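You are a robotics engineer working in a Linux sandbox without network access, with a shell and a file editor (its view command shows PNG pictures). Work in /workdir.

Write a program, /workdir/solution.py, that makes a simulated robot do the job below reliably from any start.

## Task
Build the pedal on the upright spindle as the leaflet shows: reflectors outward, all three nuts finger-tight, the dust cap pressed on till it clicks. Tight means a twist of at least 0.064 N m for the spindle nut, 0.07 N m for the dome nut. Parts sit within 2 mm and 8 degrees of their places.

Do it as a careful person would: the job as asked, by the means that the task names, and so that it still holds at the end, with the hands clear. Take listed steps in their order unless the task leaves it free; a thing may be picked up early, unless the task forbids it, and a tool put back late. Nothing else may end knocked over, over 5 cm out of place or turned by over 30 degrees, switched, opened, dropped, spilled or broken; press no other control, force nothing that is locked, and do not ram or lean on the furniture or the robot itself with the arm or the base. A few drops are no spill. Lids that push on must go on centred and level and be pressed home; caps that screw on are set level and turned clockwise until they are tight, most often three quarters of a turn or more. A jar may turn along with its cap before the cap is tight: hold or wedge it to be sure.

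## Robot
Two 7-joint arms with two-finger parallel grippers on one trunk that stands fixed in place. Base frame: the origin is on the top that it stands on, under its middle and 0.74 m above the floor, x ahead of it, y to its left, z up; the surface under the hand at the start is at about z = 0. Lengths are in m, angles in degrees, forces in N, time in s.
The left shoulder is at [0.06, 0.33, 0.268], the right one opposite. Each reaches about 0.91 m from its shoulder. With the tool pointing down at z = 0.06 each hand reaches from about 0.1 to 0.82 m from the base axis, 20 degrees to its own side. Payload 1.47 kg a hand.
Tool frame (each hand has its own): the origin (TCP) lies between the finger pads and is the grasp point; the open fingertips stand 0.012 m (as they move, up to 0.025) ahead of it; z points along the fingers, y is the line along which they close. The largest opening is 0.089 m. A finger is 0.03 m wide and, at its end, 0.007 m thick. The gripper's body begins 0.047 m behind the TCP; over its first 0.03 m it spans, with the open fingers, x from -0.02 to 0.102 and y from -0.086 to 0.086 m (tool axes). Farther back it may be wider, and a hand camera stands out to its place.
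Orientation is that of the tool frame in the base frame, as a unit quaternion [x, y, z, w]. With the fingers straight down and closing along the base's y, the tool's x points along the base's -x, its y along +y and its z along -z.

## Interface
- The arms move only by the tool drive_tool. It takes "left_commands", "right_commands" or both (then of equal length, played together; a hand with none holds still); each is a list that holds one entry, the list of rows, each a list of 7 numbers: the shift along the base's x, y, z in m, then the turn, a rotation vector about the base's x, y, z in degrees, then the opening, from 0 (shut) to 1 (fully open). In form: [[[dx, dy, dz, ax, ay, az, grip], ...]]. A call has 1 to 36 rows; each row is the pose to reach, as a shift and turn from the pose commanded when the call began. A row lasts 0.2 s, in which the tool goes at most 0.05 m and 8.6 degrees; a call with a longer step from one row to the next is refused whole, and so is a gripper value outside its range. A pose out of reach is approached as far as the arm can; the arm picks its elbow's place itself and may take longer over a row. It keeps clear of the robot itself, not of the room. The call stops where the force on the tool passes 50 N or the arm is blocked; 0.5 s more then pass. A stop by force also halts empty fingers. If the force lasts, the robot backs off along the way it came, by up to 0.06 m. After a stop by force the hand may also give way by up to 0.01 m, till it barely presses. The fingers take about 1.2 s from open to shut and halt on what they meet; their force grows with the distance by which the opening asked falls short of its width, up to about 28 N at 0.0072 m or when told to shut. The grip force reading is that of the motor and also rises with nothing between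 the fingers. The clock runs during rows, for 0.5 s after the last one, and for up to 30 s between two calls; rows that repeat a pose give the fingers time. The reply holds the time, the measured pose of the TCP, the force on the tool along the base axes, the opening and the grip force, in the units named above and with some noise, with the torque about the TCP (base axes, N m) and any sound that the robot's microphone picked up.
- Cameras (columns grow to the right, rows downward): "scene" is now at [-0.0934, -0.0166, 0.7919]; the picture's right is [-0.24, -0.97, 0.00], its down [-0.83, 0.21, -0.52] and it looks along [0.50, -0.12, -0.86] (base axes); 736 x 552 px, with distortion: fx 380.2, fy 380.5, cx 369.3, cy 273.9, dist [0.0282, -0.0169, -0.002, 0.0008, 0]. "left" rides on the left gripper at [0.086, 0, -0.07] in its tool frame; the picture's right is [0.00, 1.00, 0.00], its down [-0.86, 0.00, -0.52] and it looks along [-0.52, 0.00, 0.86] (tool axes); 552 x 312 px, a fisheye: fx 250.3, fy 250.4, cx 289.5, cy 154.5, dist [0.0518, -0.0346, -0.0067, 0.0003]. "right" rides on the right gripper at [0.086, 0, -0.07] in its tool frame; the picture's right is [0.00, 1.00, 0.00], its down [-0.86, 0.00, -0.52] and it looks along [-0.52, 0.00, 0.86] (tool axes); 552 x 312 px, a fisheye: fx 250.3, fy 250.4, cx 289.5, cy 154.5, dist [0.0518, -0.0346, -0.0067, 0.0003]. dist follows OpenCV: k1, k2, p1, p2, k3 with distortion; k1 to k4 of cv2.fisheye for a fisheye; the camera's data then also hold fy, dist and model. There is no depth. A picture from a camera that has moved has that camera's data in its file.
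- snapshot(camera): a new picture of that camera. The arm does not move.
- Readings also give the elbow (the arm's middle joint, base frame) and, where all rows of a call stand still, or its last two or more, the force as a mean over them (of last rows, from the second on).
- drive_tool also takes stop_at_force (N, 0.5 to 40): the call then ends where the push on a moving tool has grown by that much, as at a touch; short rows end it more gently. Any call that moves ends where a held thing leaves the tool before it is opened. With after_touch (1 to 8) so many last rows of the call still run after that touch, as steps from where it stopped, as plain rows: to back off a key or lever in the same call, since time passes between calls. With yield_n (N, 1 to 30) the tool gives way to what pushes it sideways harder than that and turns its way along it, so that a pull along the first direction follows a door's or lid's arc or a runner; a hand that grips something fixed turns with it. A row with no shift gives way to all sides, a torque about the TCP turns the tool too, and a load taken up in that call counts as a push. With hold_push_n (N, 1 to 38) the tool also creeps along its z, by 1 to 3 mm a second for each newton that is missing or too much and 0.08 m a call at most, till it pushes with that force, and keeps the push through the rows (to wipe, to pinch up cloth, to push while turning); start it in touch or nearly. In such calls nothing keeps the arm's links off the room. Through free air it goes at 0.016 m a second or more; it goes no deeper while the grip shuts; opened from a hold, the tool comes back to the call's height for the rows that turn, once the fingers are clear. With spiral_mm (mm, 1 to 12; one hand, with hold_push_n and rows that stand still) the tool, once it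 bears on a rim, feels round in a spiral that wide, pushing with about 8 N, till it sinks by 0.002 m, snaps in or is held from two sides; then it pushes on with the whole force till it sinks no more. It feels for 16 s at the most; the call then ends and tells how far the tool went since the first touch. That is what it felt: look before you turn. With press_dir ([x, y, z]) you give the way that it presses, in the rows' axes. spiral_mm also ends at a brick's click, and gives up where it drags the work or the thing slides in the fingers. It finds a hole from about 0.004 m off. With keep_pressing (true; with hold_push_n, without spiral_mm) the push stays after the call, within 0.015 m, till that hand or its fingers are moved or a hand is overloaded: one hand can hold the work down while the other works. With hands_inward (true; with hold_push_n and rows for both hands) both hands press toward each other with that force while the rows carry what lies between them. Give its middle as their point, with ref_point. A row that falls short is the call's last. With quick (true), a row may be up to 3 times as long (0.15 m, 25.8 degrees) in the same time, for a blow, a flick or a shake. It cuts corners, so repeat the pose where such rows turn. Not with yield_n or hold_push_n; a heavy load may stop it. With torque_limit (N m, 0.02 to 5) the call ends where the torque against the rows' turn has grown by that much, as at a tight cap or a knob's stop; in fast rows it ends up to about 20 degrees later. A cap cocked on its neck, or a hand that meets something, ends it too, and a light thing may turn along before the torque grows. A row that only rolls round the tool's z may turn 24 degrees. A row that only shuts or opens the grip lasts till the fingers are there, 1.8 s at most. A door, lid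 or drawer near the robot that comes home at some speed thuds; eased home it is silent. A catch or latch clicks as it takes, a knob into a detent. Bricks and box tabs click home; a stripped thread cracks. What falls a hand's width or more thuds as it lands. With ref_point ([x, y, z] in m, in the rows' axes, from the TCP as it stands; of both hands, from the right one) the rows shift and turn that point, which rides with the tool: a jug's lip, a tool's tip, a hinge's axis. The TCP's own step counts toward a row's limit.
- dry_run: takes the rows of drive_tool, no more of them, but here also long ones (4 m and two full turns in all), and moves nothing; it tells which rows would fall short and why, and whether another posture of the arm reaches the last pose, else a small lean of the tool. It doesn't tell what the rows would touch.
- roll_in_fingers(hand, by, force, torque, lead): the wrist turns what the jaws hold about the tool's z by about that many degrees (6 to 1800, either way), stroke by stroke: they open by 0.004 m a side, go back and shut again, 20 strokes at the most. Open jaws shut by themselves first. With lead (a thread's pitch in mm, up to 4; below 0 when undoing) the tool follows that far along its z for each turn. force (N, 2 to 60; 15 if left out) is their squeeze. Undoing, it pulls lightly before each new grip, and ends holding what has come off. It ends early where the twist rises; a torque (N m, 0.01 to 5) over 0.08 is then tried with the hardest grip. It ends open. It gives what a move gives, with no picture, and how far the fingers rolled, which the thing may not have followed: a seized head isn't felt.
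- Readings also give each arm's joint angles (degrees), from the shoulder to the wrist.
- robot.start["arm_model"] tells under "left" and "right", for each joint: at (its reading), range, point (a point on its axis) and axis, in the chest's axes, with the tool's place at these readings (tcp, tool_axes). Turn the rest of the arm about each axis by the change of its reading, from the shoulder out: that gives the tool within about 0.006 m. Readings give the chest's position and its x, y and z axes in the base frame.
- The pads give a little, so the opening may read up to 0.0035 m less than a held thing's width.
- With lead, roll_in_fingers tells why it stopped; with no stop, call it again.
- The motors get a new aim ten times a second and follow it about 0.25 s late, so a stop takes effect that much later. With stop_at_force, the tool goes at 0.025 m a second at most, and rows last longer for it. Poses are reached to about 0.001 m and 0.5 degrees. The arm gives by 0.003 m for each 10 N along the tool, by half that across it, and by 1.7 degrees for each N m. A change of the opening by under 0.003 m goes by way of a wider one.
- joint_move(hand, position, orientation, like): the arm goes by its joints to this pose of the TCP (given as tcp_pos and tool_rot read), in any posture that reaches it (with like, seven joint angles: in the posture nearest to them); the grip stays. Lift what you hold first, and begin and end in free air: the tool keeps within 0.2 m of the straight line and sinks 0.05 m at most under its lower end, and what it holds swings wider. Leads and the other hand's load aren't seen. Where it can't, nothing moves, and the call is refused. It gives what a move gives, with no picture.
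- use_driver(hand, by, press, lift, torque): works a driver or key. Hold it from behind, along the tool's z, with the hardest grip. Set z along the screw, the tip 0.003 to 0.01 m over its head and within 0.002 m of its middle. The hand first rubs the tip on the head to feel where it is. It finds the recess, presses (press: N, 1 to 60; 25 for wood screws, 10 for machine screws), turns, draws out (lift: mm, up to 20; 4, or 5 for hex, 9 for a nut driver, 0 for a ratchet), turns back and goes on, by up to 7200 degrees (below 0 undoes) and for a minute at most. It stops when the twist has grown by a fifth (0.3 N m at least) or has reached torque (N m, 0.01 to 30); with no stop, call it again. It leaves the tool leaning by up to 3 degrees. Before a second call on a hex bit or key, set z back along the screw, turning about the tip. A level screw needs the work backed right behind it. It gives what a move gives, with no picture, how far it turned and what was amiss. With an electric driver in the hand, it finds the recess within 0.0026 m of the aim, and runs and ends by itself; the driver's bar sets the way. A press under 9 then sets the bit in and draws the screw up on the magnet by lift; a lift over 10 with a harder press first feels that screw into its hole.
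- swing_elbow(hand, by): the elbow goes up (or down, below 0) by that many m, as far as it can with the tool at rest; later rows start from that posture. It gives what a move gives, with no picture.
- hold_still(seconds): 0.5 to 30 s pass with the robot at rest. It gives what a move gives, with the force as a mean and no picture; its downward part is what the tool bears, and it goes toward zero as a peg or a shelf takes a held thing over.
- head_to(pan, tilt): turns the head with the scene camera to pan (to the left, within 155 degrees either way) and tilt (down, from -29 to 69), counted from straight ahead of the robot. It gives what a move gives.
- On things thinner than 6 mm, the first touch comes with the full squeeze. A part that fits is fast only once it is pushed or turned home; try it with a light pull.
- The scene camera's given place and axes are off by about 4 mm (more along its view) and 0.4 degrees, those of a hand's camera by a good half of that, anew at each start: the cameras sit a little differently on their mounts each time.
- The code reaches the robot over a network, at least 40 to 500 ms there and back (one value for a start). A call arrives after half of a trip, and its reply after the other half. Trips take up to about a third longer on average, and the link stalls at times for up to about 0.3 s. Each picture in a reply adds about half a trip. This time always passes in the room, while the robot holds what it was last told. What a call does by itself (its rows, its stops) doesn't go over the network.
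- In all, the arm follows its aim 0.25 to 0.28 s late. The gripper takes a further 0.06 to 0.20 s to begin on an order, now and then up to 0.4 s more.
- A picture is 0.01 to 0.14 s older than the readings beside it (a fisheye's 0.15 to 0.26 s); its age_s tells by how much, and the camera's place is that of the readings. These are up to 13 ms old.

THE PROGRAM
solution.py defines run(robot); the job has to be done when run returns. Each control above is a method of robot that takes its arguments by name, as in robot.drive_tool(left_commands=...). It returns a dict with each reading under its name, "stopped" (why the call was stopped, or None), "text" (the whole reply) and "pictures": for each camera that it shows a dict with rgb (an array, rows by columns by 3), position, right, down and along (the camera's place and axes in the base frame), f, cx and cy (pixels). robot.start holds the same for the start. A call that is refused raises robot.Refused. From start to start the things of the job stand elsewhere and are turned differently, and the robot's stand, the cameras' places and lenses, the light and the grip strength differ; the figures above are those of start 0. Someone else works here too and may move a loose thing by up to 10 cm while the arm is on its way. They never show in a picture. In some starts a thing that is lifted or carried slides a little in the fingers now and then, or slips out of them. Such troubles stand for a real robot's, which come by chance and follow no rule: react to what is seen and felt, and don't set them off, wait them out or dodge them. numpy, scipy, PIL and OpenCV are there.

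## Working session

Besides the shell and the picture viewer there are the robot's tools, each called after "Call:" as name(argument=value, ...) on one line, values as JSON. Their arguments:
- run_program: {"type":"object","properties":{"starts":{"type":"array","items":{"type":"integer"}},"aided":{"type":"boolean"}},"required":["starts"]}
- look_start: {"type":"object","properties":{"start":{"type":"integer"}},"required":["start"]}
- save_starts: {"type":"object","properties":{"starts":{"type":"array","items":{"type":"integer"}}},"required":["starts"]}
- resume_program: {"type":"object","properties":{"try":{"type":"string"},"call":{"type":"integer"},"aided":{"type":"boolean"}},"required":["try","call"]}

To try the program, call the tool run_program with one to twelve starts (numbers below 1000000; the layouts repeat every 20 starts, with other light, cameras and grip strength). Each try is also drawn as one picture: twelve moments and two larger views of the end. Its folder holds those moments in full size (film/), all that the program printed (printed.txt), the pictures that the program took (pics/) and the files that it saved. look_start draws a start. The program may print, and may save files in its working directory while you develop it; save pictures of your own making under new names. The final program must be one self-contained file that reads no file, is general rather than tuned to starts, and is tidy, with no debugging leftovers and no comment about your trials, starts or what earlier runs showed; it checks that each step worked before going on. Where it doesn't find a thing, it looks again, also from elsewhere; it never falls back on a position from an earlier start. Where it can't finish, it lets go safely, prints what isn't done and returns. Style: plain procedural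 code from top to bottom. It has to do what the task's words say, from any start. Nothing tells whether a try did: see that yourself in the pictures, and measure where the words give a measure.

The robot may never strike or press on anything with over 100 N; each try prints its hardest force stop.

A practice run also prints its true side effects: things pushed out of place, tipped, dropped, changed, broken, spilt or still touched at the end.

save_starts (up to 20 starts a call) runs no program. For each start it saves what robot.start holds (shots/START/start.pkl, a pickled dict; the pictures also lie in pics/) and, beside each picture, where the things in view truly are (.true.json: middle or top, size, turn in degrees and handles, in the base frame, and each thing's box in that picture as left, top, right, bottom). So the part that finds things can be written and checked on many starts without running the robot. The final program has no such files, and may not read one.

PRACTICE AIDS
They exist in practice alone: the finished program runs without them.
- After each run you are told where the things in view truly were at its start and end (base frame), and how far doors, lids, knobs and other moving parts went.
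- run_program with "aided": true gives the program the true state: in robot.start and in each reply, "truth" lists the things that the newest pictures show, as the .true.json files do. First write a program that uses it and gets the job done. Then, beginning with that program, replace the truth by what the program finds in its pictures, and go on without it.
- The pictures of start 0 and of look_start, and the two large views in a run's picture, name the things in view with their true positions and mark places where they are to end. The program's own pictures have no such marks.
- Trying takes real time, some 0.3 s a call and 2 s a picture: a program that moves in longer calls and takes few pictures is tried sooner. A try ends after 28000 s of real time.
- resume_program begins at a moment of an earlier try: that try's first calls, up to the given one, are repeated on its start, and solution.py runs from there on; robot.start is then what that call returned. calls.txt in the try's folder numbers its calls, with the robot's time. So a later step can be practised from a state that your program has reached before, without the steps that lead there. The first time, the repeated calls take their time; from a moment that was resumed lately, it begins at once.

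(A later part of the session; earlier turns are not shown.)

```bash
cd /workdir; cat src/e_room.py
```

```text
# ---------------------------------------------------------------- what is in the way

MAP_LOW, MAP_HIGH = np.array([-100, -900]), np.array([800, 500])
MAP_SIZE = ((MAP_HIGH - MAP_LOW) / MAP_STEP).astype(int)
MARGINS = (0, 2, 4, 6, 10, 14)


def cells(points):
    """The height maps' cells under the points, as an index."""
    return tuple(np.round((points[..., :2] - MAP_LOW) / MAP_STEP).astype(int).clip(0, MAP_SIZE - 1).T)


def widened(heights, margin):
    size = 2 * int(margin / MAP_STEP) + 1
    return cv2.dilate(heights, cv2.getStructuringElement(cv2.MORPH_ELLIPSE, (size, size)))


def known_things(without=None):
    return ([(STAND, room.stand)] + [(LEAFLET, pose) for pose in room.leaflets] + built_things()
            + [(shape, pose) for shape, pose, owner in room.holders if owner is not without]
            + [(part.kind.shape, part.pose) for part in room.parts if part is not without])


def heights_of(things):
    """A map of how high the things stand over each cell."""
    heights = np.zeros(MAP_SIZE, np.float32)
    for shape, pose in things:
        rows, columns = cells(apply(pose, shape.corners))
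        low, high = np.array([rows.min(), columns.min()]).clip(1) - 1, np.minimum([rows.max() + 2, columns.max() + 2], MAP_SIZE)
        spots = plane(MAP_LOW + low * MAP_STEP, MAP_LOW + high * MAP_STEP, MAP_STEP, 0)
        window = heights[low[0]:high[0], low[1]:high[1]]
        for planes in solids_at(shape, pose):
            slope = np.where(np.abs(planes[:, 2]) < 1e-6, 1e-6, planes[:, 2])
            crossing = -(spots @ planes[:, :3].T + planes[:, 3] - np.hypot(planes[:, 0], planes[:, 1])) / slope
            top, bottom = crossing[..., slope > 0].min(-1), crossing[..., slope < 0].max(-1)
            np.maximum(window, np.where(top >= bottom, top, 0), out=window)
    return heights


def map_boards(views):
    """The boards are of a warmer wood than the table. Other kits' are thicker, and the wide ones hold tall, thin things."""
    colour, _ = colour_map(views, MAP_LOW, MAP_HIGH, BOARD_TOP - 1)
    warm = cv2.morphologyEx(np.uint8(colour[..., 1] > 0.12), cv2.MORPH_OPEN, np.ones((7, 7), np.uint8))
    heights = np.zeros(MAP_SIZE, np.float32)
    for outline in cv2.findContours(warm, cv2.RETR_EXTERNAL, cv2.CHAIN_APPROX_SIMPLE)[0]:
        board = cv2.fillConvexPoly(np.zeros_like(warm), cv2.convexHull(outline), 1)
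        inside = cv2.distanceTransform(board, cv2.DIST_L2, 3) * MAP_STEP
        if any(board[cells(pose[:3, 3])] for _, pose, _ in room.holders):
            np.maximum(heights, BOARD_TOP * board, out=heights)
        elif inside.max() > 15:
            np.maximum(heights, np.minimum(25 * board + 4 * inside * (inside.max() > 62), 130), out=heights)
    return heights


def map_clutter(views):
    """How high unknown things may stand: up to where no view sees the wood through them, with little overhang."""
    evidence = []
    for view in views:
        known = np.zeros(view.open_sight.shape, np.uint8)
        for shape, pose in known_things():
            pixels = project(view, apply(pose, shape.edges[:, 0]))
            if sample(view.open_sight, pixels).any():
                cv2.fillConvexPoly(known, cv2.convexHull(np.round(pixels).astype(np.int32)), 1)
        telling = view.open_sight * (1 - cv2.dilate(known, np.ones((5, 5), np.uint8)))
        evidence.append(np.stack([telling, telling * ~is_wood(view.colour)], -1))
    spots = np.float32(plane(MAP_LOW, MAP_HIGH, 2 * MAP_STEP, 0))
    heights = np.zeros(spots.shape[:2], np.float32)
    maybe = footing = np.ones(heights.shape, bool)
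    for z in range(4, 200, 8):
        points = spots[maybe] + np.float32(UP * z)
        telling, against = sum(sample(image, project(view, points)) for view, image in zip(views, evidence)).T
        heights[maybe] = np.where((telling > 1.5) & (against > 0.85 * telling), z + 6, heights[maybe])
        if z == 28:
            footing = widened(heights, 8) > 0
        if z >= 28:
            maybe = footing & (widened(heights, 4) > z - 30)
    return np.kron(heights, np.ones((2, 2), np.float32))


def load_points(opening):
    """Points all over the hand and what it holds, in the tool frame."""
    points = hand_points(round(opening))
    if arm.held:
        points = np.vstack([points, apply(arm.held.in_hand, arm.held.kind.shape.edges[:, 0])])
    return points


def obstacles(without=None):
    """Height maps of the known and of the unknown things, widened by each of the margins."""
    known = np.maximum(room.boards, heights_of(known_things(without)))
    return [[widened(heights, margin) for margin in MARGINS] for heights in (known, room.clutter)]


def clearances(maps, points):
    """By how many of the margins the points clear the known and the unknown things; 0 where they meet them."""
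    under = cells(points)
    return [sum(bool(np.all(points[:, 2] > heights[under] + 0.4)) for heights in stack) for stack in maps]


def lift_needed(maps, pose, opening):
    points = apply(pose, load_points(opening))
    under = cells(points)
    return max(0.0, np.max(np.maximum(maps[0][-1][under], maps[1][-1][under]) + (20 if arm.held else 12) - points[:, 2]))


def hover(maps, pose, opening):
    """The pose, raised till the hand is well clear of everything."""
    return shift(z=lift_needed(maps, pose, opening)) @ pose


def route(maps, goal, other_way=False):
    """Up, across at a height that clears everything, and down to the goal."""
    height = max(arm.aim[2, 3], goal[2, 3])
    start, end = (shift(z=height - pose[2, 3]) @ pose for pose in (arm.aim, goal))
    across = [start] + way_across(start, end, other_way)
    lift = shift(z=max(lift_needed(maps, pose, grip_gap()) for pose in across))
    return between(arm.aim, lift @ start) + [lift @ pose for pose in across[1:]] + between(lift @ end, goal)


def grip_gap():
    return gap() if arm.held else arm.opening


def proven_route(maps, goal):
    """A route to the goal that the arm can follow, or None."""
    for other_way in (False, True) if abs(wrist_roll_at(goal)) > 125 else (False,):
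        poses = route(maps, goal, other_way)
        some = poses[::-int(np.ceil(len(poses) / MAX_ROWS))][::-1]
        reply = ask("dry_run", right_commands=[rows_for(arm.aim, some, [arm.opening] * len(some))])
        if "right hand would fall short" not in reply:
            return poses
    return None


def travel(goal):
    maps = obstacles()
    doubtful = abs(wrist_roll_at(goal)) > 125
    stop = drive(doubtful and proven_route(maps, goal) or route(maps, goal))
    if stop == FELL_SHORT:
        stop = drive(proven_route(maps, goal) or route(maps, goal))
    if stop:
        raise Trouble(stop)


def is_alike(pose, other):
    return np.linalg.norm(pose[:3, 3] - other[:3, 3]) < 16 and np.linalg.norm(turn_between(pose, other)) < 10


def limit_cost(pose):
    return max(0.0, abs(wrist_roll_at(pose)) - 150) / 6


def wrist_cost(pose):
    """Grows with the wrist's way to the pose, and steeply near the ends of its range."""
    return abs(wrist_roll_at(pose) - arm.reading["right_joint angles"][6]) / 180 + limit_cost(pose)


# ---------------------------------------------------------------- looking round

SURVEY = [(400, -150, -15), (400, 50, 0), (220, 50, 0), (230, -130, 0), (240, -150, 180), (240, 50, 180), (420, 50, 180),
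          (420, -150, 180), (420, -350, 180), (280, -340, 180), (250, -550, 180), (420, -550, 180), (400, -350, 30),
          (400, -550, 10), (230, -550, 0)]
SECOND_SURVEY = [(330, -450, 90), (480, -250, 90), (330, -250, -90), (480, -50, -90), (330, -50, 90), (180, -50, -90),
                 (330, 130, -90), (480, 130, 0), (180, -480, 90), (480, -450, -90)]
SURVEY_HEIGHT = 300.0
SEARCH_LOW, SEARCH_HIGH = np.array([-30, -700]), np.array([600, 220])


def views_from_above(places):
    """Views from a height that clears everything on the table."""
    views = []
    for x, y, yaw in places:
        rise(max(0.0, SURVEY_HEIGHT - arm.aim[2, 3]))
        drive(way_across(arm.aim, hand_pose([x, y, SURVEY_HEIGHT], yaw)))
        views.append(look())
    return views


def views_round_stand():
    """Near views from all sides, with the hand leaning to and fro."""
    views = []
    first = bearing(room.stand[:3, 3] - arm.base) + 30
    for k in range(6):
        yaw = first + 60 * k
        point = room.stand[:3, 3] + UP * (175, 210)[k % 2] + heading(yaw + 90) * (30, -30, 0)[k % 3]
        lean = (-12, 18)[k % 2]
        travel(hover(obstacles(), hand_pose(point + heading(yaw) * 1.5 * lean, yaw, lean), arm.opening))
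        views.append(look())
    return views


def survey():
    """Finds the stand, calibrates the camera on it, and maps the parts and all else on the table."""
    room.boards = room.clutter = np.zeros(MAP_SIZE, np.float32)
    views = views_from_above(SURVEY)
    learn_table_colour(views)
    room.first_views = list(views)
    room.stand = find_stand(views, SEARCH_LOW, SEARCH_HIGH)
    if room.stand is None:
        views += views_from_above(SECOND_SURVEY)
        room.stand = find_stand(views, SEARCH_LOW, SEARCH_HIGH)
    if room.stand is None:
        raise Missing("the stand with the spindle was not found")
    room.leaflets = find_leaflets(views, np.array([100, -1100]), np.array([800, 700]))
    views += views_round_stand()
    room.pedal = room.stand = calibrate(views, room.stand)
    find_parts(views, SEARCH_LOW, SEARCH_HIGH, KINDS.values())
    for part in room.parts:
        if part.rest.holder and abs(part.pose[2, 3] - part.rest.holder) < 1:
            shape = REFLECTOR_HOLDER if part.kind.shape is REFLECTOR else PEG
            room.holders.append((shape, shift(z=-part.pose[2, 3]) @ part.pose, part))
    room.boards, room.clutter = map_boards(views), map_clutter(views)


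def views_of(point, count, height):
    """Views of a point from several sides, with the hand at least that height over it."""
    maps = obstacles()
    hiding = [planes for shape, pose in known_things() if distance_to(solids_at(shape, pose), np.array([point]))[0] > 4
              for planes in solids_at(shape, pose)]
    options = []
    for yaw, (back, lean) in product(range(0, 360, 20), ((0, 0), (35, 0), (-30, 15))):
        pose = hover(maps, hand_pose(point + UP * height - heading(yaw) * back, yaw, lean), grip_gap())
        hidden = hidden_by(hiding, np.array([point]), apply(pose, [86, 0, -70]))[0]
        options.append(((pose[2, 3] - point[2]) / 50 + 4 * hidden + abs(back) / 70, pose))
    views = []
    for _ in range(count + 14):
        if len(views) == count or not options:
            break
        pose = options.pop(int(np.argmin([cost + wrist_cost(pose) for cost, pose in options])))[1]
        if proven_route(maps, pose):
            travel(pose)
            views.append(look())
        near = 55 if views and is_alike(views[-1].tool, pose) else 5
        options = [(cost + (abs(wrap(hand_yaw(other) - hand_yaw(pose))) < near) * (5 if near > 5 else 0.5), other)
                   for cost, other in options]
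    if not views:
        raise Trouble("the hand finds no place to look from")
    return views


def take_stock():
    """Finds the loose parts anew after they may have moved, first of all where something has changed."""
    set_opening(FULL_OPENING)
    views = views_from_above(SURVEY)
    changed = changes_between(views, room.first_views, SEARCH_LOW, SEARCH_HIGH)
    room.parts = [part for part in room.parts
                  if edge_match(nearest_views(views, middle_of(part), 7), part.kind.shape, part.pose)[0]
                  > 0.6 * min(part.match, 1) * part.kind.usual_match]
    for within in (changed, 1):
        find_parts(views, SEARCH_LOW, SEARCH_HIGH, KINDS.values(), within)
    room.clutter = map_clutter(views)


def search(sort, around):
    """Looks for a missing part near a place, then over the whole table from two sets of places; returns it."""
    before = list(room.parts)
    for attempt in range(around is None, 3):
        if attempt == 0:
            find_parts(views_of(np.array([*around[:2], 10.0]), 5, 190), around[:2] - 150, around[:2] + 150, [sort])
        elif attempt == 1:
            take_stock()
        else:
            find_parts(views_from_above(SECOND_SURVEY), SEARCH_LOW, SEARCH_HIGH, [sort])
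        for part in room.parts:
            if part.kind is sort and not any(part is old for old in before):
                return part
    raise Missing(f"a {sort.name} was not found")


def is_on_table(sort):
    """Whether all parts of that sort that aren't built lie on the table."""
    if count_missing(sort):
        take_stock()
    return not count_missing(sort)
```

```bash
cd /workdir; cat src/f_hand.py
```

```text
# ---------------------------------------------------------------- picking up and putting down

FINGER_ROOM = 9.0


def grips_for(part, holds):
    """The grips that the holds allow, raised where the fingertips would meet the ground."""
    ground = part.pose @ inverse(part.rest.pose)
    floor = min(ground[2, 3], BOARD_TOP)
    for way in holds:
        tip = tip_length(way.width)
        for yaw, lean, offset in product(way.yaws, way.leans, way.offsets):
            pose = ground @ turn(z=yaw) @ hand_pose([way.ahead, 0, way.height], 0, lean) @ shift(-offset, 0, way.depth - tip)
            short = max(0.0, floor + 0.8 - apply(pose, [(-16, 0, tip), (16, 0, tip)])[:, 2].min())
            if short < way.depth - 0.7:
                yield SimpleNamespace(pose=shift(z=short) @ pose, width=way.width, tip=way.tip, on_ground=short > 0,
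                                      point=np.array([offset, 0, tip - way.depth]), then=[],
                                      cost=abs(lean - way.leans[0]) * way.fuss + abs(offset - way.offsets[0]) / 30
                                      + 10 * abs(pose[2, 1]))


def safest(maps, options, opening, least):
    """Of the options, each with a pose, a cost and the poses that follow, the best one that is clear and within reach."""
    ranked = []
    for option in options:
        known, unknown = clearances(maps, apply(option.pose, load_points(opening(option))))
        if known >= least and unknown >= least - 1:
            cost = option.cost + wrist_cost(option.pose) + sum(map(limit_cost, option.then)) - known - 0.7 * unknown
            ranked.append((cost, len(ranked), option))
    refused, everything = [], obstacles()
    for _, _, option in sorted(ranked):
        poses = [option.pose, *option.then]
        if len(refused) < 20 and not any(is_alike(pose, other) for pose in poses for other in refused):
            beyond = next((pose for pose in poses if not proven_route(everything, pose)), None)
            if beyond is None:
                return option
            refused.append(beyond)
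    return None


def best_grip(part, holds, least, failed, place=None):
    """The safest grip that hasn't failed; given a place, only one with which the part can be brought there."""
    options = [grip for grip in grips_for(part, holds) if not any(is_alike(grip.pose, pose) for pose in failed)]
    if place is not None and part.rest is part.kind.rests[0]:
        for grip in options:
            grip.then = [place @ inverse(part.pose) @ grip.pose]
    return safest(obstacles(without=part), options, lambda grip: grip.width + FINGER_ROOM, least)


def roomy_grips(maps, part, pose, holds):
    """The hand's poses for grips that would have ample room if the part lay at the pose."""
    for grip in grips_for(SimpleNamespace(pose=pose, rest=part.rest), holds):
        if min(clearances(maps, apply(grip.pose, hand_points(round(grip.width + FINGER_ROOM))))) > 2:
            yield grip.pose


def forget(part):
    room.parts = [other for other in room.parts if other is not part]


def look_closely(part):
    """Measures how the part rests from near views; returns the views, or None if it isn't there any more."""
    middle = middle_of(part)
    top = apply(part.pose, part.kind.shape.corners)[:, 2].max()
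    views = views_of(np.array([*middle[:2], top - 1]), 3, 60)
    angle = bearing((part.pose @ inverse(part.rest.pose))[:3, 0])
    best = max((examine(views, part.kind, way, middle[:2], angle, 4) for way in part.kind.rests),
               key=lambda seen: seen.match * (1.1 if seen.rest is part.kind.rests[0] else 1))
    if best.match > 0.25 and best.pose[2, 3] < 15 + best.rest.pose[2, 3]:
        let_lean(views, best)
    if best.match < 0.55:
        room.mistakes.append(part)
        return None
    part.rest, part.pose, part.match = best.rest, best.pose, best.match
    room.clutter = np.where(widened(heights_of([(part.kind.shape, part.pose)]), 6) > 0, np.float32(0), room.clutter)
    return views


def pick(part, grip, views):
    """Takes the part and lifts it clear."""
    set_opening(grip.width + FINGER_ROOM)
    travel(hover(obstacles(), grip.pose, arm.opening))
    view = look()
    seen = refit(views + [view], part.kind.shape, part.pose, reaches=(2.5, 1.5, 1.2),
                 lean=2 if part.kind.shape is REFLECTOR else 0.01)
    if edge_match([view], part.kind.shape, seen)[0] < 0.25 * part.kind.usual_match:
        raise Trouble(f"the {part.kind.name} is not where it was")
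    goal, part.pose = (seen @ inverse(part.pose) if part.rest.period else shift(*(seen - part.pose)[:3, 3])) @ grip.pose, seen
    go(shift(z=arm.aim[2, 3] - goal[2, 3]) @ goal)
    if feel_down(arm.aim[2, 3] - goal[2, 3] - 2.5, 5, 5):
        rise(40)
        raise Trouble(f"a finger met something beside the {part.kind.name}")
    settle(shift(z=1.5 * grip.on_ground) @ goal, grip.point, 0.6)
    on_ground = grip.on_ground and feel_down(5, 2, 0.5)
    if on_ground and np.ptp(apply(seen, part.kind.shape.corners)[:, 2]) < 4:
        empty = drive([arm.aim] * 9, [arm.opening] * 5 + [0] * 4, hold_push_n=3, press_dir=[0, 0, -1])
    else:
        empty = drive([shift(z=0.5 * on_ground) @ arm.aim] * 2, [arm.opening, 0])
    if empty or not -4 < gap() - grip.width < 2.5:
        set_opening(grip.width + FINGER_ROOM)
        rise(40)
        raise Trouble(f"the fingers missed the {part.kind.name}")
    drift = inverse(measured()) @ goal
    along, _, down = apply(drift, grip.point) - grip.point
    pitch = turn_between(np.eye(4), drift)[1]
    part.in_hand = shift(along, 0, down) @ about(grip.point, turn(y=pitch)) @ inverse(goal) @ part.pose
    part.grip, part.gap, arm.held = grip, gap(), part
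    forget(part)
    rise(12, 4)
    go(hover(obstacles(), arm.aim, gap()))
    see_held(look())


def see_held(view):
    """Measures how the held part sits in the fingers; a large change is put down to a slide along them."""
    part = arm.held
    shape, point = part.kind.shape, part.grip.point

    def fitted(held, spreads):
        pose = fit([view], shape, lambda x, y, z, *spin: view.tool @ shift(x, y, z) @ about(point, turn(*spin)) @ held,
                   spreads, (2.5, 1.5, 1.2))
        return edge_match([view], shape, pose)[0], pose

    match, pose = fitted(part.in_hand, [0.15, 0.15, 0.15, 0.2, 0.3, 0.5])
    pitches = np.arange(-15, 16, 1.5) if height_of(part.kind) > 30 else [0]
    tilted = [view.tool @ about(point, turn(y=pitch)) @ part.in_hand for pitch in pitches]
    rough = best_match([view], shape, tilted, -np.outer(np.arange(-2, min(22, height_of(part.kind) + 1), 0.5), UP))[1]
    slid_match, slid = fitted(inverse(view.tool) @ rough, [0.5, 0.3, 1, 0.3, 1, 0.5])
    if slid_match > 1.2 * match + 0.05:
        match, pose = slid_match, slid
    if match > 0.15:
        part.in_hand = inverse(view.tool) @ pose
    return match


def let_go():
    arm.held = None
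    set_opening(gap() + FINGER_ROOM)


def free_spots(maps):
    """Spots of bare table with much room round them, well within reach and away from the spindle."""
    room_round = ndimage.distance_transform_edt(np.maximum(maps[0][0], maps[1][0]) < 1) * MAP_STEP
    spots = plane(MAP_LOW, MAP_HIGH, MAP_STEP, 0)
    reach = np.linalg.norm(spots - arm.base, axis=-1)
    fair = ((reach > 190) & (reach < 520) & (spots[..., 0] > 130) & (spots[..., 0] < 480) & (spots[..., 1] > -560)
            & (spots[..., 1] < 90) & (np.linalg.norm(spots - room.stand[:3, 3], axis=-1) > 100))
    return [(size, spots[tuple(cell)]) for size, cell, _ in peaks([np.minimum(room_round, 90) * fair], 15, 12, 14)]


def put_down(tip=0.0):
    """Sets the held part on a free spot as it lay, or stood up by changing the hand's lean by tip.

    Where it can, it chooses a spot and turn at which the part can be gripped properly.
    """
    maps, part = obstacles(), arm.held
    middle = apply(part.in_hand, part.kind.shape.corners.mean(0))
    options = []
    for (size, spot), yaw in product(free_spots(maps), range(0, 360, 30)):
        pose = turn(z=yaw) @ part.rest.pose @ inverse(part.in_hand) @ turn(y=tip)
        lowest = apply(pose, load_points(gap()))[:, 2].min()
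        pose = shift(*(spot - apply(pose, middle))[:2], 4 - lowest) @ pose
        resting = shift(z=-4) @ pose @ part.in_hand
        then = [] if tip else list(islice(roomy_grips(maps, part, resting, part.rest.holds), 1))
        options.append(SimpleNamespace(pose=pose, then=then, cost=-size / 20))
    place = (safest(maps, [option for option in options if option.then], lambda option: gap() + FINGER_ROOM, 2)
             or safest(maps, [option for option in options if not option.then], lambda option: gap() + FINGER_ROOM, 1))
    if place is None:
        raise Trouble("there is no free spot on the table")
    travel(hover(maps, place.pose, gap()))
    see_held(look())
    lowest = apply(arm.aim, load_points(gap()))[:, 2].min()
    if not feel_down(lowest - 4, 4, 3):
        feel_down(10, 2.5, 0.6)
    part.pose = measured() @ part.in_hand
    let_go()
    room.parts.append(part)
    go(hover(obstacles(), arm.aim, arm.opening), 15)
    if tip:
        part.rest, part.pose = part.kind.rests[0], shift(*part.pose[:2, 3]) @ turn(z=bearing(part.pose[:3, 1]) - 90)


def drag(part):
    """Presses the shut fingertips on a part that can't be gripped, and draws it toward where it can."""
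    maps = obstacles(without=part)
    corners = apply(part.pose, part.kind.shape.corners)
    top = np.array([*middle_of(part)[:2], corners[:, 2].max() + 1])
    underside = top + (apply(part.pose, part.kind.shape.edges[:, 0]) - top) * [0.55, 0.55, 0]
    underside[:, 2] = corners[:, 2].min() + 2
    touches = [hand_pose(top, yaw, lean) @ shift(15 * (lean > 0), 0, -tip_length(0))
               for yaw, lean in product(ALL_ROUND, (0, 20, 40))]
    touches = [pose for pose in touches if clearances(maps, apply(pose, hand_points(0)))[0]]
    options = []
    for angle, length in product(ALL_ROUND, (20, 45, 80)):
        moves = [shift(*heading(angle) * reach) for reach in range(length, 0, -5)]
        if clearances(maps, np.vstack([apply(move, underside) for move in moves]))[0]:
            grips = roomy_grips(maps, part, moves[0] @ part.pose, part.rest.spare_holds[-1:])
            cost = length / 30 if next(grips, None) is not None else 12 - length / 30
            for pose in touches:
                least = min(min(clearances(maps, apply(move @ pose, hand_points(0)))) for move in moves[::4])
                options += [SimpleNamespace(pose=pose, then=[moves[0] @ pose], move=moves[0],
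                                            cost=cost + hand_lean(pose) / 12 - least)] * (least > 0)
    best = safest(maps, options, lambda option: 0, 1)
    if best is None:
        raise Trouble(f"the hand can't get at the {part.kind.name}")
    set_opening(0)
    travel(hover(obstacles(), best.pose, 0))
    feel_down(arm.aim[2, 3] - best.pose[2, 3] + np.ptp(corners[:, 2]), 3, 1.5)
    start = measured()
    drive(between(arm.aim, best.move @ shift(z=-1) @ arm.aim, 3), stop_at_force=6)
    part.pose = shift(*(measured() - start)[:2, 3]) @ part.pose
    ease_off(max(10.0, lift_needed(obstacles(), arm.aim, 0)))
    set_opening(FULL_OPENING)


def choose_grip(part, wanted, failed, offset, place):
    """A grip or None, and whether it is one for fitting the part; the others stand it up or move it to a free spot."""
    holds = [way for way in part.rest.holds if wanted or way.tip]
    if part.rest is part.kind.rests[0]:
        holds = [SimpleNamespace(**{**vars(way), "offsets": (offset,)}) for way in holds]
    for least in (2, 1):
        grip = best_grip(part, holds, least, failed, place)
        if grip:
            return grip, not grip.tip
        grip = best_grip(part, part.rest.spare_holds, least, failed)
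        if grip:
            return grip, False
    return None, False


def confirm(part):
    """Looks closely at a part, and for it again if it has gone; returns it and the near views."""
    for _ in range(4):
        views = look_closely(part)
        if views:
            return part, views
        forget(part)
        part = search(part.kind, middle_of(part))
    raise Missing(f"a {part.kind.name} was not found")


def handle(part, wanted, offset=0, place=None):
    """Brings a part into the hand, ready for fitting, if it is wanted, or else onto a free spot."""
    failed = []
    for _ in range(7):
        part, views = confirm(part)
        if not wanted and not is_in_the_way(part):
            return part
        grip, ready = choose_grip(part, wanted, failed, offset, place)
        if grip is None:
            drag(part)
            continue
        try:
            pick(part, grip, views)
        except Dropped:
            raise
        except Trouble as why:
            print(f"Trying again: {why}.")
            failed += [grip.pose] if "met something" in str(why) else []
            continue
        if ready:
            return part
        put_down(grip.tip)
    raise Trouble(f"the {part.kind.name} could not be picked up")


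def fetch(sort, offset=0, place=None):
    part = next((part for part in room.parts if part.kind is sort), None) or search(sort, None)
    return handle(part, True, offset, place)


def free_hand():
    """After a trouble: lifts the hand clear, and sets down what it holds."""
    try:
        if arm.held is None:
            let_go()
        go(hover(obstacles(), arm.aim, gap()), 5, stop_at_force=15)
        if arm.held:
            put_down()
    except Trouble:
        let_go()
        ease_off(max(5.0, lift_needed(obstacles(), arm.aim, arm.opening)))


def is_in_the_way(part):
    """Whether the part lies where the pedal or the hand at work on it would meet it or shut it in."""
    corners = apply(part.pose, part.kind.shape.corners) - room.stand[:3, 3]
    reach = 40 if part.kind.shape is BARREL else 62 if corners[:, 2].max() > 30 else 52
    return np.hypot(corners[:, 0], corners[:, 1]).min() < reach and not any(owner is part for *_, owner in room.holders)


def clear_round_spindle():
    for part in list(filter(is_in_the_way, room.parts)):
        handle(part, False)
```

```bash
cd /workdir; cat src/g_build.py
```

```text
# ---------------------------------------------------------------- the pedal

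TUBE_TOP, ROD_TOP, TREAD_LENGTH, SLOT_MIDDLE = 119.5, 117.5, 62.0, 8.45
SEAT_HEIGHTS = {"large bearing": 36.0, "barrel": 36.0, "small bearing": 115.5, "washer": 120.7, "spindle nut": 122.6,
                "tread": 46.5, "reflector": 46.5, "end plate": 108.5, "dome nut": 111.0, "dust cap": 116.0}
SEAT_RADII = {"tread": ROD_RADIUS, "dome nut": ROD_RADIUS, "reflector": ROD_RADIUS + SLOT_MIDDLE}
CARRY_HEIGHT = SPINDLE_TOP + 22
NUT_TORQUE = 0.12
SEATED = 1.4
# For pushing a part down: the fingers' opening and yaws, how far outward of the part's middle they press, and the force.
PUSHES = {"small bearing": (10.5, ACROSS, 0, 8), "washer": (10.5, ACROSS, 0, 5), "tread": (8, ACROSS, 0, 10),
          "reflector": (0, ALONG, 3.5, 8), "end plate": (23, ACROSS, 0, 10), "dome nut": (0, ALONG, 0, 3),
          "dust cap": (0, ACROSS, 0, 20)}


def seat_of(name, side=0):
    """Where a part belongs in the pedal's frame, whose x runs along the flange."""
    return turn(z=180 * side) @ shift(SEAT_RADII.get(name, 0.0), 0, SEAT_HEIGHTS[name])


def upright(pose):
    return shift(*pose[:3, 3]) @ turn(z=bearing(pose[:3, 0]))


def see_pedal(views, parts):
    """Measures, by these of its parts, how the pedal has turned on the spindle and how it leans in its play."""
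    large = [(part.kind.shape, part.seat) for part in parts if part.kind.name in ("barrel", "tread", "end plate")]
    if not large:
        return
    shape, centred = joined(large), shift(*room.stand[:3, 3]) @ turn(z=bearing(room.pedal[:3, 0]))
    for turns in (np.arange(-6, 7, 2), np.arange(-90, 90, 3)):
        match, pose = best_match(views, shape, [centred @ turn(z=more) for more in turns], level_moves(1, 1))
        if match > 0.3:
            break
    room.pedal = fit(views, shape, lambda x, y, *lean: shift(x, y) @ about(centred[:3, 3] + 40 * UP, turn(*lean)) @ pose,
                     [0.3, 0.3, 0.5, 0.5, 5], (3, 2, 1.5, 1.2))


def tone_shown(views, sort, pose):
    """How strongly the sort's tone shows at the pose, in the view that shows it best."""
    points = apply(pose, [sort.shape.edges[:, 0] * [scale, scale, 1] for scale in np.arange(0.5, 1, 0.1)])
    return max(np.percentile(sample(view.colour, project(view, points)) @ sort.tone[0], 92) for view in views)


def feel_seat(part):
    """Like see_seat, by the height at which the fingertips meet something."""
    part.raised = push_down(part)
    part.pose = room.pedal @ part.seat @ shift(z=part.raised)
    return part.raised > -3


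def see_seat(part, count=2):
    """Looks for a part at its seat or stuck above it; notes its pose, and how far it is raised and turned."""
    sort = part.kind
    views = views_of(apply(room.pedal @ part.seat, UP * height_of(sort)), count, 50)
    others = [other for other in room.built if other is not part]
    see_pedal(views, others + [part])
    if sort.shape is DOME_NUT:
        return feel_seat(part)
    place = room.pedal @ part.seat
    blockers = solids_at(STAND_DETAIL, room.stand) + [planes for other in others
                                                      for planes in solids_at(other.kind.shape, room.pedal @ other.seat)]
    turns = np.arange(-40, 41, 10) if sort.rests[0].period in (60, 360) else [0]
    raises = np.outer(np.arange(-0.5, min(SPINDLE_TOP + 1 - part.seat[2, 3], 72), 0.5), UP)
    rough = best_match(views, sort.shape, [place @ turn(z=yaw) for yaw in turns], raises, blockers)[1]
    part.pose = refit(views, sort.shape, rough, blockers, rise=1)
    if sort.shape is TREAD:
        part.pose = right_way_round(views, TREAD, part.pose, sort.rests[0], blockers)
    part.raised, part.turned = part.pose[2, 3] - place[2, 3], bearing((inverse(place) @ part.pose)[:3, 0])
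    part.match = edge_match(views, sort.shape, part.pose, blockers=blockers)[0] / sort.usual_match
    return part.match > 0.5 and tone_shown(views, sort, part.pose) > 0.8


# ---------------------------------------------------------------- putting a part on

def foot_of_held():
    return (measured() @ arm.held.in_hand)[:3, 3]


def holding_at(point, yaw):
    """The hand's pose that has the held part upright with its foot at the point."""
    return shift(*point) @ turn(z=yaw) @ inverse(arm.held.in_hand)


def carry_over(place, yaws):
    """Brings the held part over a place, turned there by the handiest of the yaws; returns its bearing."""
    outward = (place[:3, 3] - room.stand[:3, 3]) * [1, 1, 0]
    options = []
    for yaw in bearing(place[:3, 0]) + np.array(yaws):
        pose = holding_at([*place[:2, 3], CARRY_HEIGHT], yaw)
        options.append(SimpleNamespace(pose=pose, yaw=yaw, then=[], cost=pose[:3, 2] @ outward / 3))
    best = safest(obstacles(), options, lambda option: gap(), 1)
    if best is None:
        raise Trouble(f"the hand can't bring the {arm.held.kind.name} to its place")
    travel(best.pose)
    see_held(look())
    return best.yaw


def come_over(entry, yaw):
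    go(holding_at(entry + 8 * UP, yaw), 10)
    see_held(look())
    go(holding_at(entry + 2 * UP, yaw), 4)


def find_way_in(entry, yaw, depth=3.0, force=2.0, twists=(0,), tries=40):
    """Sets the held part's foot lightly on spots ever farther round the entry, till it sinks in by that depth."""
    drift = np.zeros(3)
    for attempt in range(tries):
        spot = entry + heading(137.5 * attempt) * 0.22 * np.sqrt(attempt)
        above = holding_at(spot - drift + 1.6 * UP, yaw + twists[attempt % len(twists)])
        drive([shift(z=above[2, 3] - arm.aim[2, 3]) @ arm.aim, above])
        if attempt % 8 == 7:
            see_held(look())
        feel_down(depth + 3 + 0.3 * force, force, 0.4)
        miss = foot_of_held() - spot
        if miss[2] < -depth:
            return
        drift += 0.3 * miss * [1, 1, 0] - 0.1 * drift
    raise Trouble(f"the {arm.held.kind.name} finds no way on")


def enter(entry, yaw, **options):
    come_over(entry, yaw)
    find_way_in(entry, yaw, **options)


def side_force():
    drive([arm.aim] * 3)
    return np.array(arm.reading["right_mean force"]) * [1, 1, 0]


def slide_down(end):
    """Lowers the held part till its foot is at end, and gives way to the side where it binds."""
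    for attempt in range(10):
        left = foot_of_held()[2] - end
        if left < 1:
            return
        if feel_down(left - 4, 5, 3) if left > 7 else feel_down(left + 0.3, 5, 0.6):
            if foot_of_held()[2] < end + 2:
                return
            go(shift(*0.15 * side_force() + 0.3 * heading(137.5 * attempt) + UP) @ arm.aim)
    if foot_of_held()[2] > end + 8:
        raise Trouble(f"the {arm.held.kind.name} sticks on its way down")


def leave_on():
    """Lets go, and lifts the hand clear of the pedal."""
    let_go()
    lowest = apply(arm.aim, hand_points(round(arm.opening)))[:, 2].min()
    rise(max(5.0, SPINDLE_TOP + 22 - lowest), 10)


def thread_on_spindle(sort, yaws, force):
    """Fetches a part and brings it onto the spindle's tip; returns its bearing."""
    fetch(sort)
    yaw = carry_over(room.stand @ turn(z=90), yaws)
    enter(apply(room.stand, UP * SPINDLE_TOP), yaw, force=force)
    go(holding_at([*room.stand[:2, 3], foot_of_held()[2]], yaw))
    return yaw


# ---------------------------------------------------------------- working on what is on

def lower_to(pose, opening):
    """Comes down on a pose with the fingers at that opening; tells whether they touched something."""
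    set_opening(opening)
    start = shift(z=max(0.0, SPINDLE_TOP + 22 + tip_length(opening) - pose[2, 3])) @ pose
    travel(hover(obstacles(), start, opening))
    return feel_down(arm.aim[2, 3] - pose[2, 3], 4, 2)


def push_down(part, force=None):
    """Presses on a part with the fingertips on both sides of what it slides on; returns how far it is over its seat."""
    opening, yaws, outward, usual_force = PUSHES[part.kind.name]
    top = apply(room.pedal @ part.seat, [outward, 0, height_of(part.kind)])
    poses = [hand_pose(top + UP * tip_length(opening), bearing(room.pedal[:3, 0]) + yaw) for yaw in yaws]
    lower_to(min(poses, key=wrist_cost), opening)
    press(force or usual_force, 10)
    raised = measured()[2, 3] - tip_length(opening) - top[2]
    ease_off(SPINDLE_TOP + 30 - top[2])
    return raised


def push_home(part):
    if push_down(part) > SEATED:
        raise Trouble(f"the {part.kind.name} doesn't go down to its seat")


def take_hold(sort, pose):
    """Grips a part that is on the spindle or on a rod."""
    resting = SimpleNamespace(pose=upright(pose), rest=sort.rests[0])
    grip = min(grips_for(resting, resting.rest.holds), key=lambda grip: wrist_cost(grip.pose))
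    if lower_to(grip.pose, grip.width + FINGER_ROOM):
        raise Trouble(f"a finger met something beside the {sort.name}")
    set_opening(0)


def turn_by(sort, pose, angle):
    take_hold(sort, pose)
    go(about(pose[:3, 3], turn(z=angle)) @ arm.aim)
    leave_on()


def shake_barrel(pose):
    """Leads the barrel round in its play, so that it and its bearings drop into each other, and leaves it centred."""
    take_hold(KINDS["barrel"], pose)
    centred = shift(*(room.stand[:3, 3] - apply(pose, UP * 68))[:2]) @ arm.aim
    drive([shift(*heading(angle) * min(0.9, (900 - angle) / 300)) @ centred for angle in range(0, 901, 45)])
    leave_on()


# ---------------------------------------------------------------- the steps

def fit_large_bearing(part):
    """It slides the last of its way, which is too long for the fingers."""
    thread_on_spindle(part.kind, ALL_ROUND, 4)
    slide_down(68)
    leave_on()


def mend_large_bearing(part):
    """Nothing: the barrel takes it along to its seat."""


def fit_barrel(part):
    yaw = thread_on_spindle(part.kind, ACROSS, 3)
    slide_down(part.seat[2, 3])
    settle(holding_at([*room.stand[:2, 3], foot_of_held()[2] + 0.3], yaw), apply(arm.held.in_hand, UP * 30), 0.3)
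    room.pedal = shift(*room.stand[:3, 3]) @ turn(z=yaw)
    leave_on()


def mend_barrel(part):
    shake_barrel(part.pose)


def fit_small_bearing(part):
    thread_on_spindle(part.kind, ALL_ROUND, 5)
    slide_down(TUBE_TOP - 1.2)
    leave_on()
    mend_small_bearing(part)


def mend_small_bearing(part):
    for _ in range(4):
        if push_down(part) < SEATED:
            return
        shake_barrel(room.pedal @ seat_of("barrel"))
    raise Trouble("the small bearing doesn't go into the barrel")


def fit_washer(part):
    thread_on_spindle(part.kind, ALL_ROUND, 2)
    slide_down(124)
    leave_on()


def fit_spindle_nut(part):
    fetch(part.kind)
    entry = apply(room.stand, UP * SPINDLE_TOP)
    come_over(entry, carry_over(room.stand, ALL_ROUND))
    feel_down(5, 2.5, 0.4)
    for _ in range(8):
        miss = (entry - foot_of_held()) * [1, 1, 0]
        if np.linalg.norm(miss) < 0.7:
            break
        drive([shift(z=2) @ arm.aim, shift(*0.5 * miss + 2 * UP) @ arm.aim])
        feel_down(5, 2.5, 0.4)
    tighten_spindle_nut()


def mend_spindle_nut(part):
    take_hold(part.kind, shift(*room.stand[:2, 3] - part.pose[:2, 3]) @ part.pose)
    tighten_spindle_nut()


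def tighten_spindle_nut():
    arm.held = None
    for _ in range(6):
        arm.reading = ask("roll_in_fingers", hand="right", by=1800, lead=1.25, force=15, torque=NUT_TORQUE)
        arm.aim, arm.opening = measured(), gap()
        if arm.reading["stopped"] or gap() < 18:
            break
    if "torque asked for" not in (arm.reading["stopped"] or "") or gap() < 18:
        raise Trouble("the spindle nut didn't come tight")
    rise(30, 10)


def fit_tread(part):
    place = room.pedal @ part.seat
    fetch(part.kind, place=shift(z=CARRY_HEIGHT - place[2, 3]) @ upright(place))
    enter(apply(place, UP * (ROD_TOP - part.seat[2, 3])), carry_over(place, [0]), force=3)
    slide_down(part.seat[2, 3])
    leave_on()


def is_askew(part):
    return part.kind.shape is TREAD and abs(part.turned) > 4


def mend_tread(part):
    if is_askew(part):
        turn_by(part.kind, part.pose, -part.turned)
    if part.raised > 1:
        push_home(part)


def check_tread(tread):
    """Squares a built tread if it has turned on its rod."""
    for _ in range(3):
        if not see_seat(tread, 3) or not is_askew(tread):
            return
        turn_by(tread.kind, tread.pose, -tread.turned)
    see_seat(tread, 3)


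def fit_reflector(part):
    tread = next(other for other in room.built if other.kind.shape is TREAD and other.seat[0, 3] * part.seat[0, 3] > 0)
    check_tread(tread)
    place = tread.pose @ shift(SLOT_MIDDLE)
    fetch(part.kind)
    enter(apply(place, UP * TREAD_LENGTH), carry_over(place, ACROSS))
    lowest = apply(measured(), hand_points(round(gap())))[:, 2].min()
    slide_down(foot_of_held()[2] - (lowest - ROD_TOP - 1.5))
    leave_on()


def fit_end_plate(part):
    for tread in [other for other in room.built if other.kind.shape is TREAD]:
        check_tread(tread)
    fetch(part.kind)
    enter(apply(room.pedal, UP * TUBE_TOP), carry_over(room.pedal @ part.seat, ACROSS), depth=4.5, force=3,
          twists=(0, 0.8, -0.8))
    slide_down(part.seat[2, 3])
    leave_on()
    push_home(part)


def stroke_for(seat):
    """The hand's yaw in the middle of a stroke, and the nut's offset in the fingers that keeps them off the barrel."""
    place = room.pedal @ seat
    outward = bearing(place[:3, 0])
    return min([(outward, 8), (outward + 180, -8)], key=lambda way: abs(wrist_roll_at(hand_pose(place[:3, 3], way[0]))))


def on_dome_nut(foot, yaw, offset):
    """The hand's pose with the nut between its fingertips."""
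    return hand_pose(foot + UP * (2.5 + tip_length(0)), yaw) @ shift(-offset)


def fit_dome_nut(part):
    place = room.pedal @ part.seat
    middle, offset = stroke_for(part.seat)
    start = middle + 60 - bearing(place[:3, 0]) - hand_yaw(inverse(fetch(part.kind, offset).in_hand))
    enter(apply(place, UP * (ROD_TOP - part.seat[2, 3])), carry_over(place, [start]), depth=1.3, force=2.5)
    tighten_dome_nut(foot_of_held(), middle, offset)


def mend_dome_nut(part):
    middle, offset = stroke_for(part.seat)
    if lower_to(on_dome_nut(part.pose[:3, 3], middle + 60, offset), 17):
        raise Trouble("a finger met something beside the dome nut")
    set_opening(0)
    tighten_dome_nut(part.pose[:3, 3].copy(), middle, offset)


def tighten_dome_nut(foot, middle, offset):
    """Turns the gripped nut by a third of a turn a stroke, till it has withstood the torque twice running."""
    arm.held, stops = None, 0
    for stroke in range(32):
        step = 4 if stops else 8
        sweep = [about(foot, turn(z=-angle)) @ arm.aim for angle in range(step, 121, step)]
        stop = drive(sweep, torque_limit=NUT_TORQUE, **({"hold_push_n": 2} if stroke < 3 else {}))
        if gap() < 9:
            raise Dropped("the fingers lost the dome nut")
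        stops = stops + 1 if "torque grew" in (stop or "") else 0
        turned = wrap(middle + 60 - hand_yaw(measured()))
        note_stroke(stroke, stop, foot)
        if stops > 1 and turned < 45:
            set_opening(16)
            return rise(40, 10)
        foot[2] = max(foot[2] - 0.8 * turned / 360, SEAT_HEIGHTS["dome nut"] - 0.5)
        back = between_yaws(middle + 60 - turned, middle + 60)
        poses = [arm.aim] + [on_dome_nut(foot, yaw, offset) for yaw in [*back, back[-1], back[-1]]]
        drive(poses, [16] * (len(poses) - 1) + [0])
    raise Trouble("the dome nut didn't come tight")


def between_yaws(start, end):
    return np.linspace(start, end, int(abs(end - start) / 8) + 2)[1:]


def note_stroke(*values):
    pass


def fit_dust_cap(part):
    across = -hand_yaw(inverse(fetch(part.kind).in_hand))
    yaw = carry_over(room.pedal, [across, across + 180])
    come_over(apply(room.pedal, UP * SPINDLE_TOP), yaw)
    arm.heard = ""
    if feel_down(SPINDLE_TOP - TUBE_TOP, 3, 1.5) and foot_of_held()[2] > TUBE_TOP + 4:
        raise Trouble("the dust cap doesn't go over the spindle nut")
    find_way_in(apply(room.pedal, UP * TUBE_TOP), yaw, 1.2, 4)
    leave_on()
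    mend_dust_cap(part)


def mend_dust_cap(part):
    for force in (None, 36):
        if push_down(part, force) < SEATED and "snap" in arm.heard:
            return
    raise Trouble("the dust cap didn't click home")


STEPS = [("large bearing", 0, fit_large_bearing, mend_large_bearing), ("barrel", 0, fit_barrel, mend_barrel),
         ("small bearing", 0, fit_small_bearing, mend_small_bearing), ("washer", 0, fit_washer, push_home),
         ("spindle nut", 0, fit_spindle_nut, mend_spindle_nut),
         ("tread", 0, fit_tread, mend_tread), ("tread", 1, fit_tread, mend_tread),
         ("reflector", 0, fit_reflector, push_home), ("reflector", 1, fit_reflector, push_home),
         ("end plate", 0, fit_end_plate, push_home),
         ("dome nut", 0, fit_dome_nut, mend_dome_nut), ("dome nut", 1, fit_dome_nut, mend_dome_nut),
         ("dust cap", 0, fit_dust_cap, mend_dust_cap)]


def carry_out(name, side, fit_it, mend):
    """Fits a part and checks it at its seat; mends or repeats what has gone wrong."""
    part = SimpleNamespace(kind=KINDS[name], seat=seat_of(name, side))
    action, mended = fit_it, 0
    for _ in range(6):
        try:
            if not room.built:
                clear_round_spindle()
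            action(part)
            worked = True
        except Missing:
            raise
        except Trouble as why:
            print(f"Trying again: {why}.")
            worked = False
            free_hand()
            if action is fit_it and is_on_table(part.kind):
                continue
        mended += worked and action is mend
        if not see_seat(part) and not see_seat(part, 4) and (not worked or is_on_table(part.kind)):
            action = fit_it
        elif worked and (mended > 1 or part.raised < SEATED + 0.6 * mended and not is_askew(part)):
            room.built.append(part)
            return
        else:
            action = mend
    raise Trouble(f"the {name} could not be fitted")


def square_pedal():
    """Turns the finished pedal back along the stand."""
    plate = next(part for part in room.built if part.kind.shape is END_PLATE)
    for _ in range(3):
        angle = wrap(bearing(room.stand[:3, 1]) - bearing(room.pedal[:3, 0]), 180)
        if abs(angle) < 3:
            return
        turn_by(plate.kind, room.pedal @ plate.seat, angle)
        see_seat(plate)


def park_left_hand():
    start = measured("left")
    poses = between(start, hand_pose([250, 450, 350], 30))
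    arm.reading = ask("drive_tool", left_commands=[rows_for(start, poses, [FULL_OPENING] * len(poses))])


def run(robot):
    arm.robot, arm.reading, arm.held = robot, robot.start, None
    arm.aim, arm.opening = measured(), FULL_OPENING
    arm.base = np.array(robot.start["arm_model"]["right"]["point"][0]) * 1000
    try:
        park_left_hand()
        survey()
        for step in STEPS:
            carry_out(*step)
        square_pedal()
        print("The pedal is built.")
    except Trouble as why:
        left = ", ".join(name for name, *_ in STEPS[len(room.built):]) or "squaring the pedal"
        print(f"Not done: {left}, because {why}.")
        if room.stand is not None:
            free_hand()
    ease_off(max(5.0, SURVEY_HEIGHT - arm.aim[2, 3]))
```

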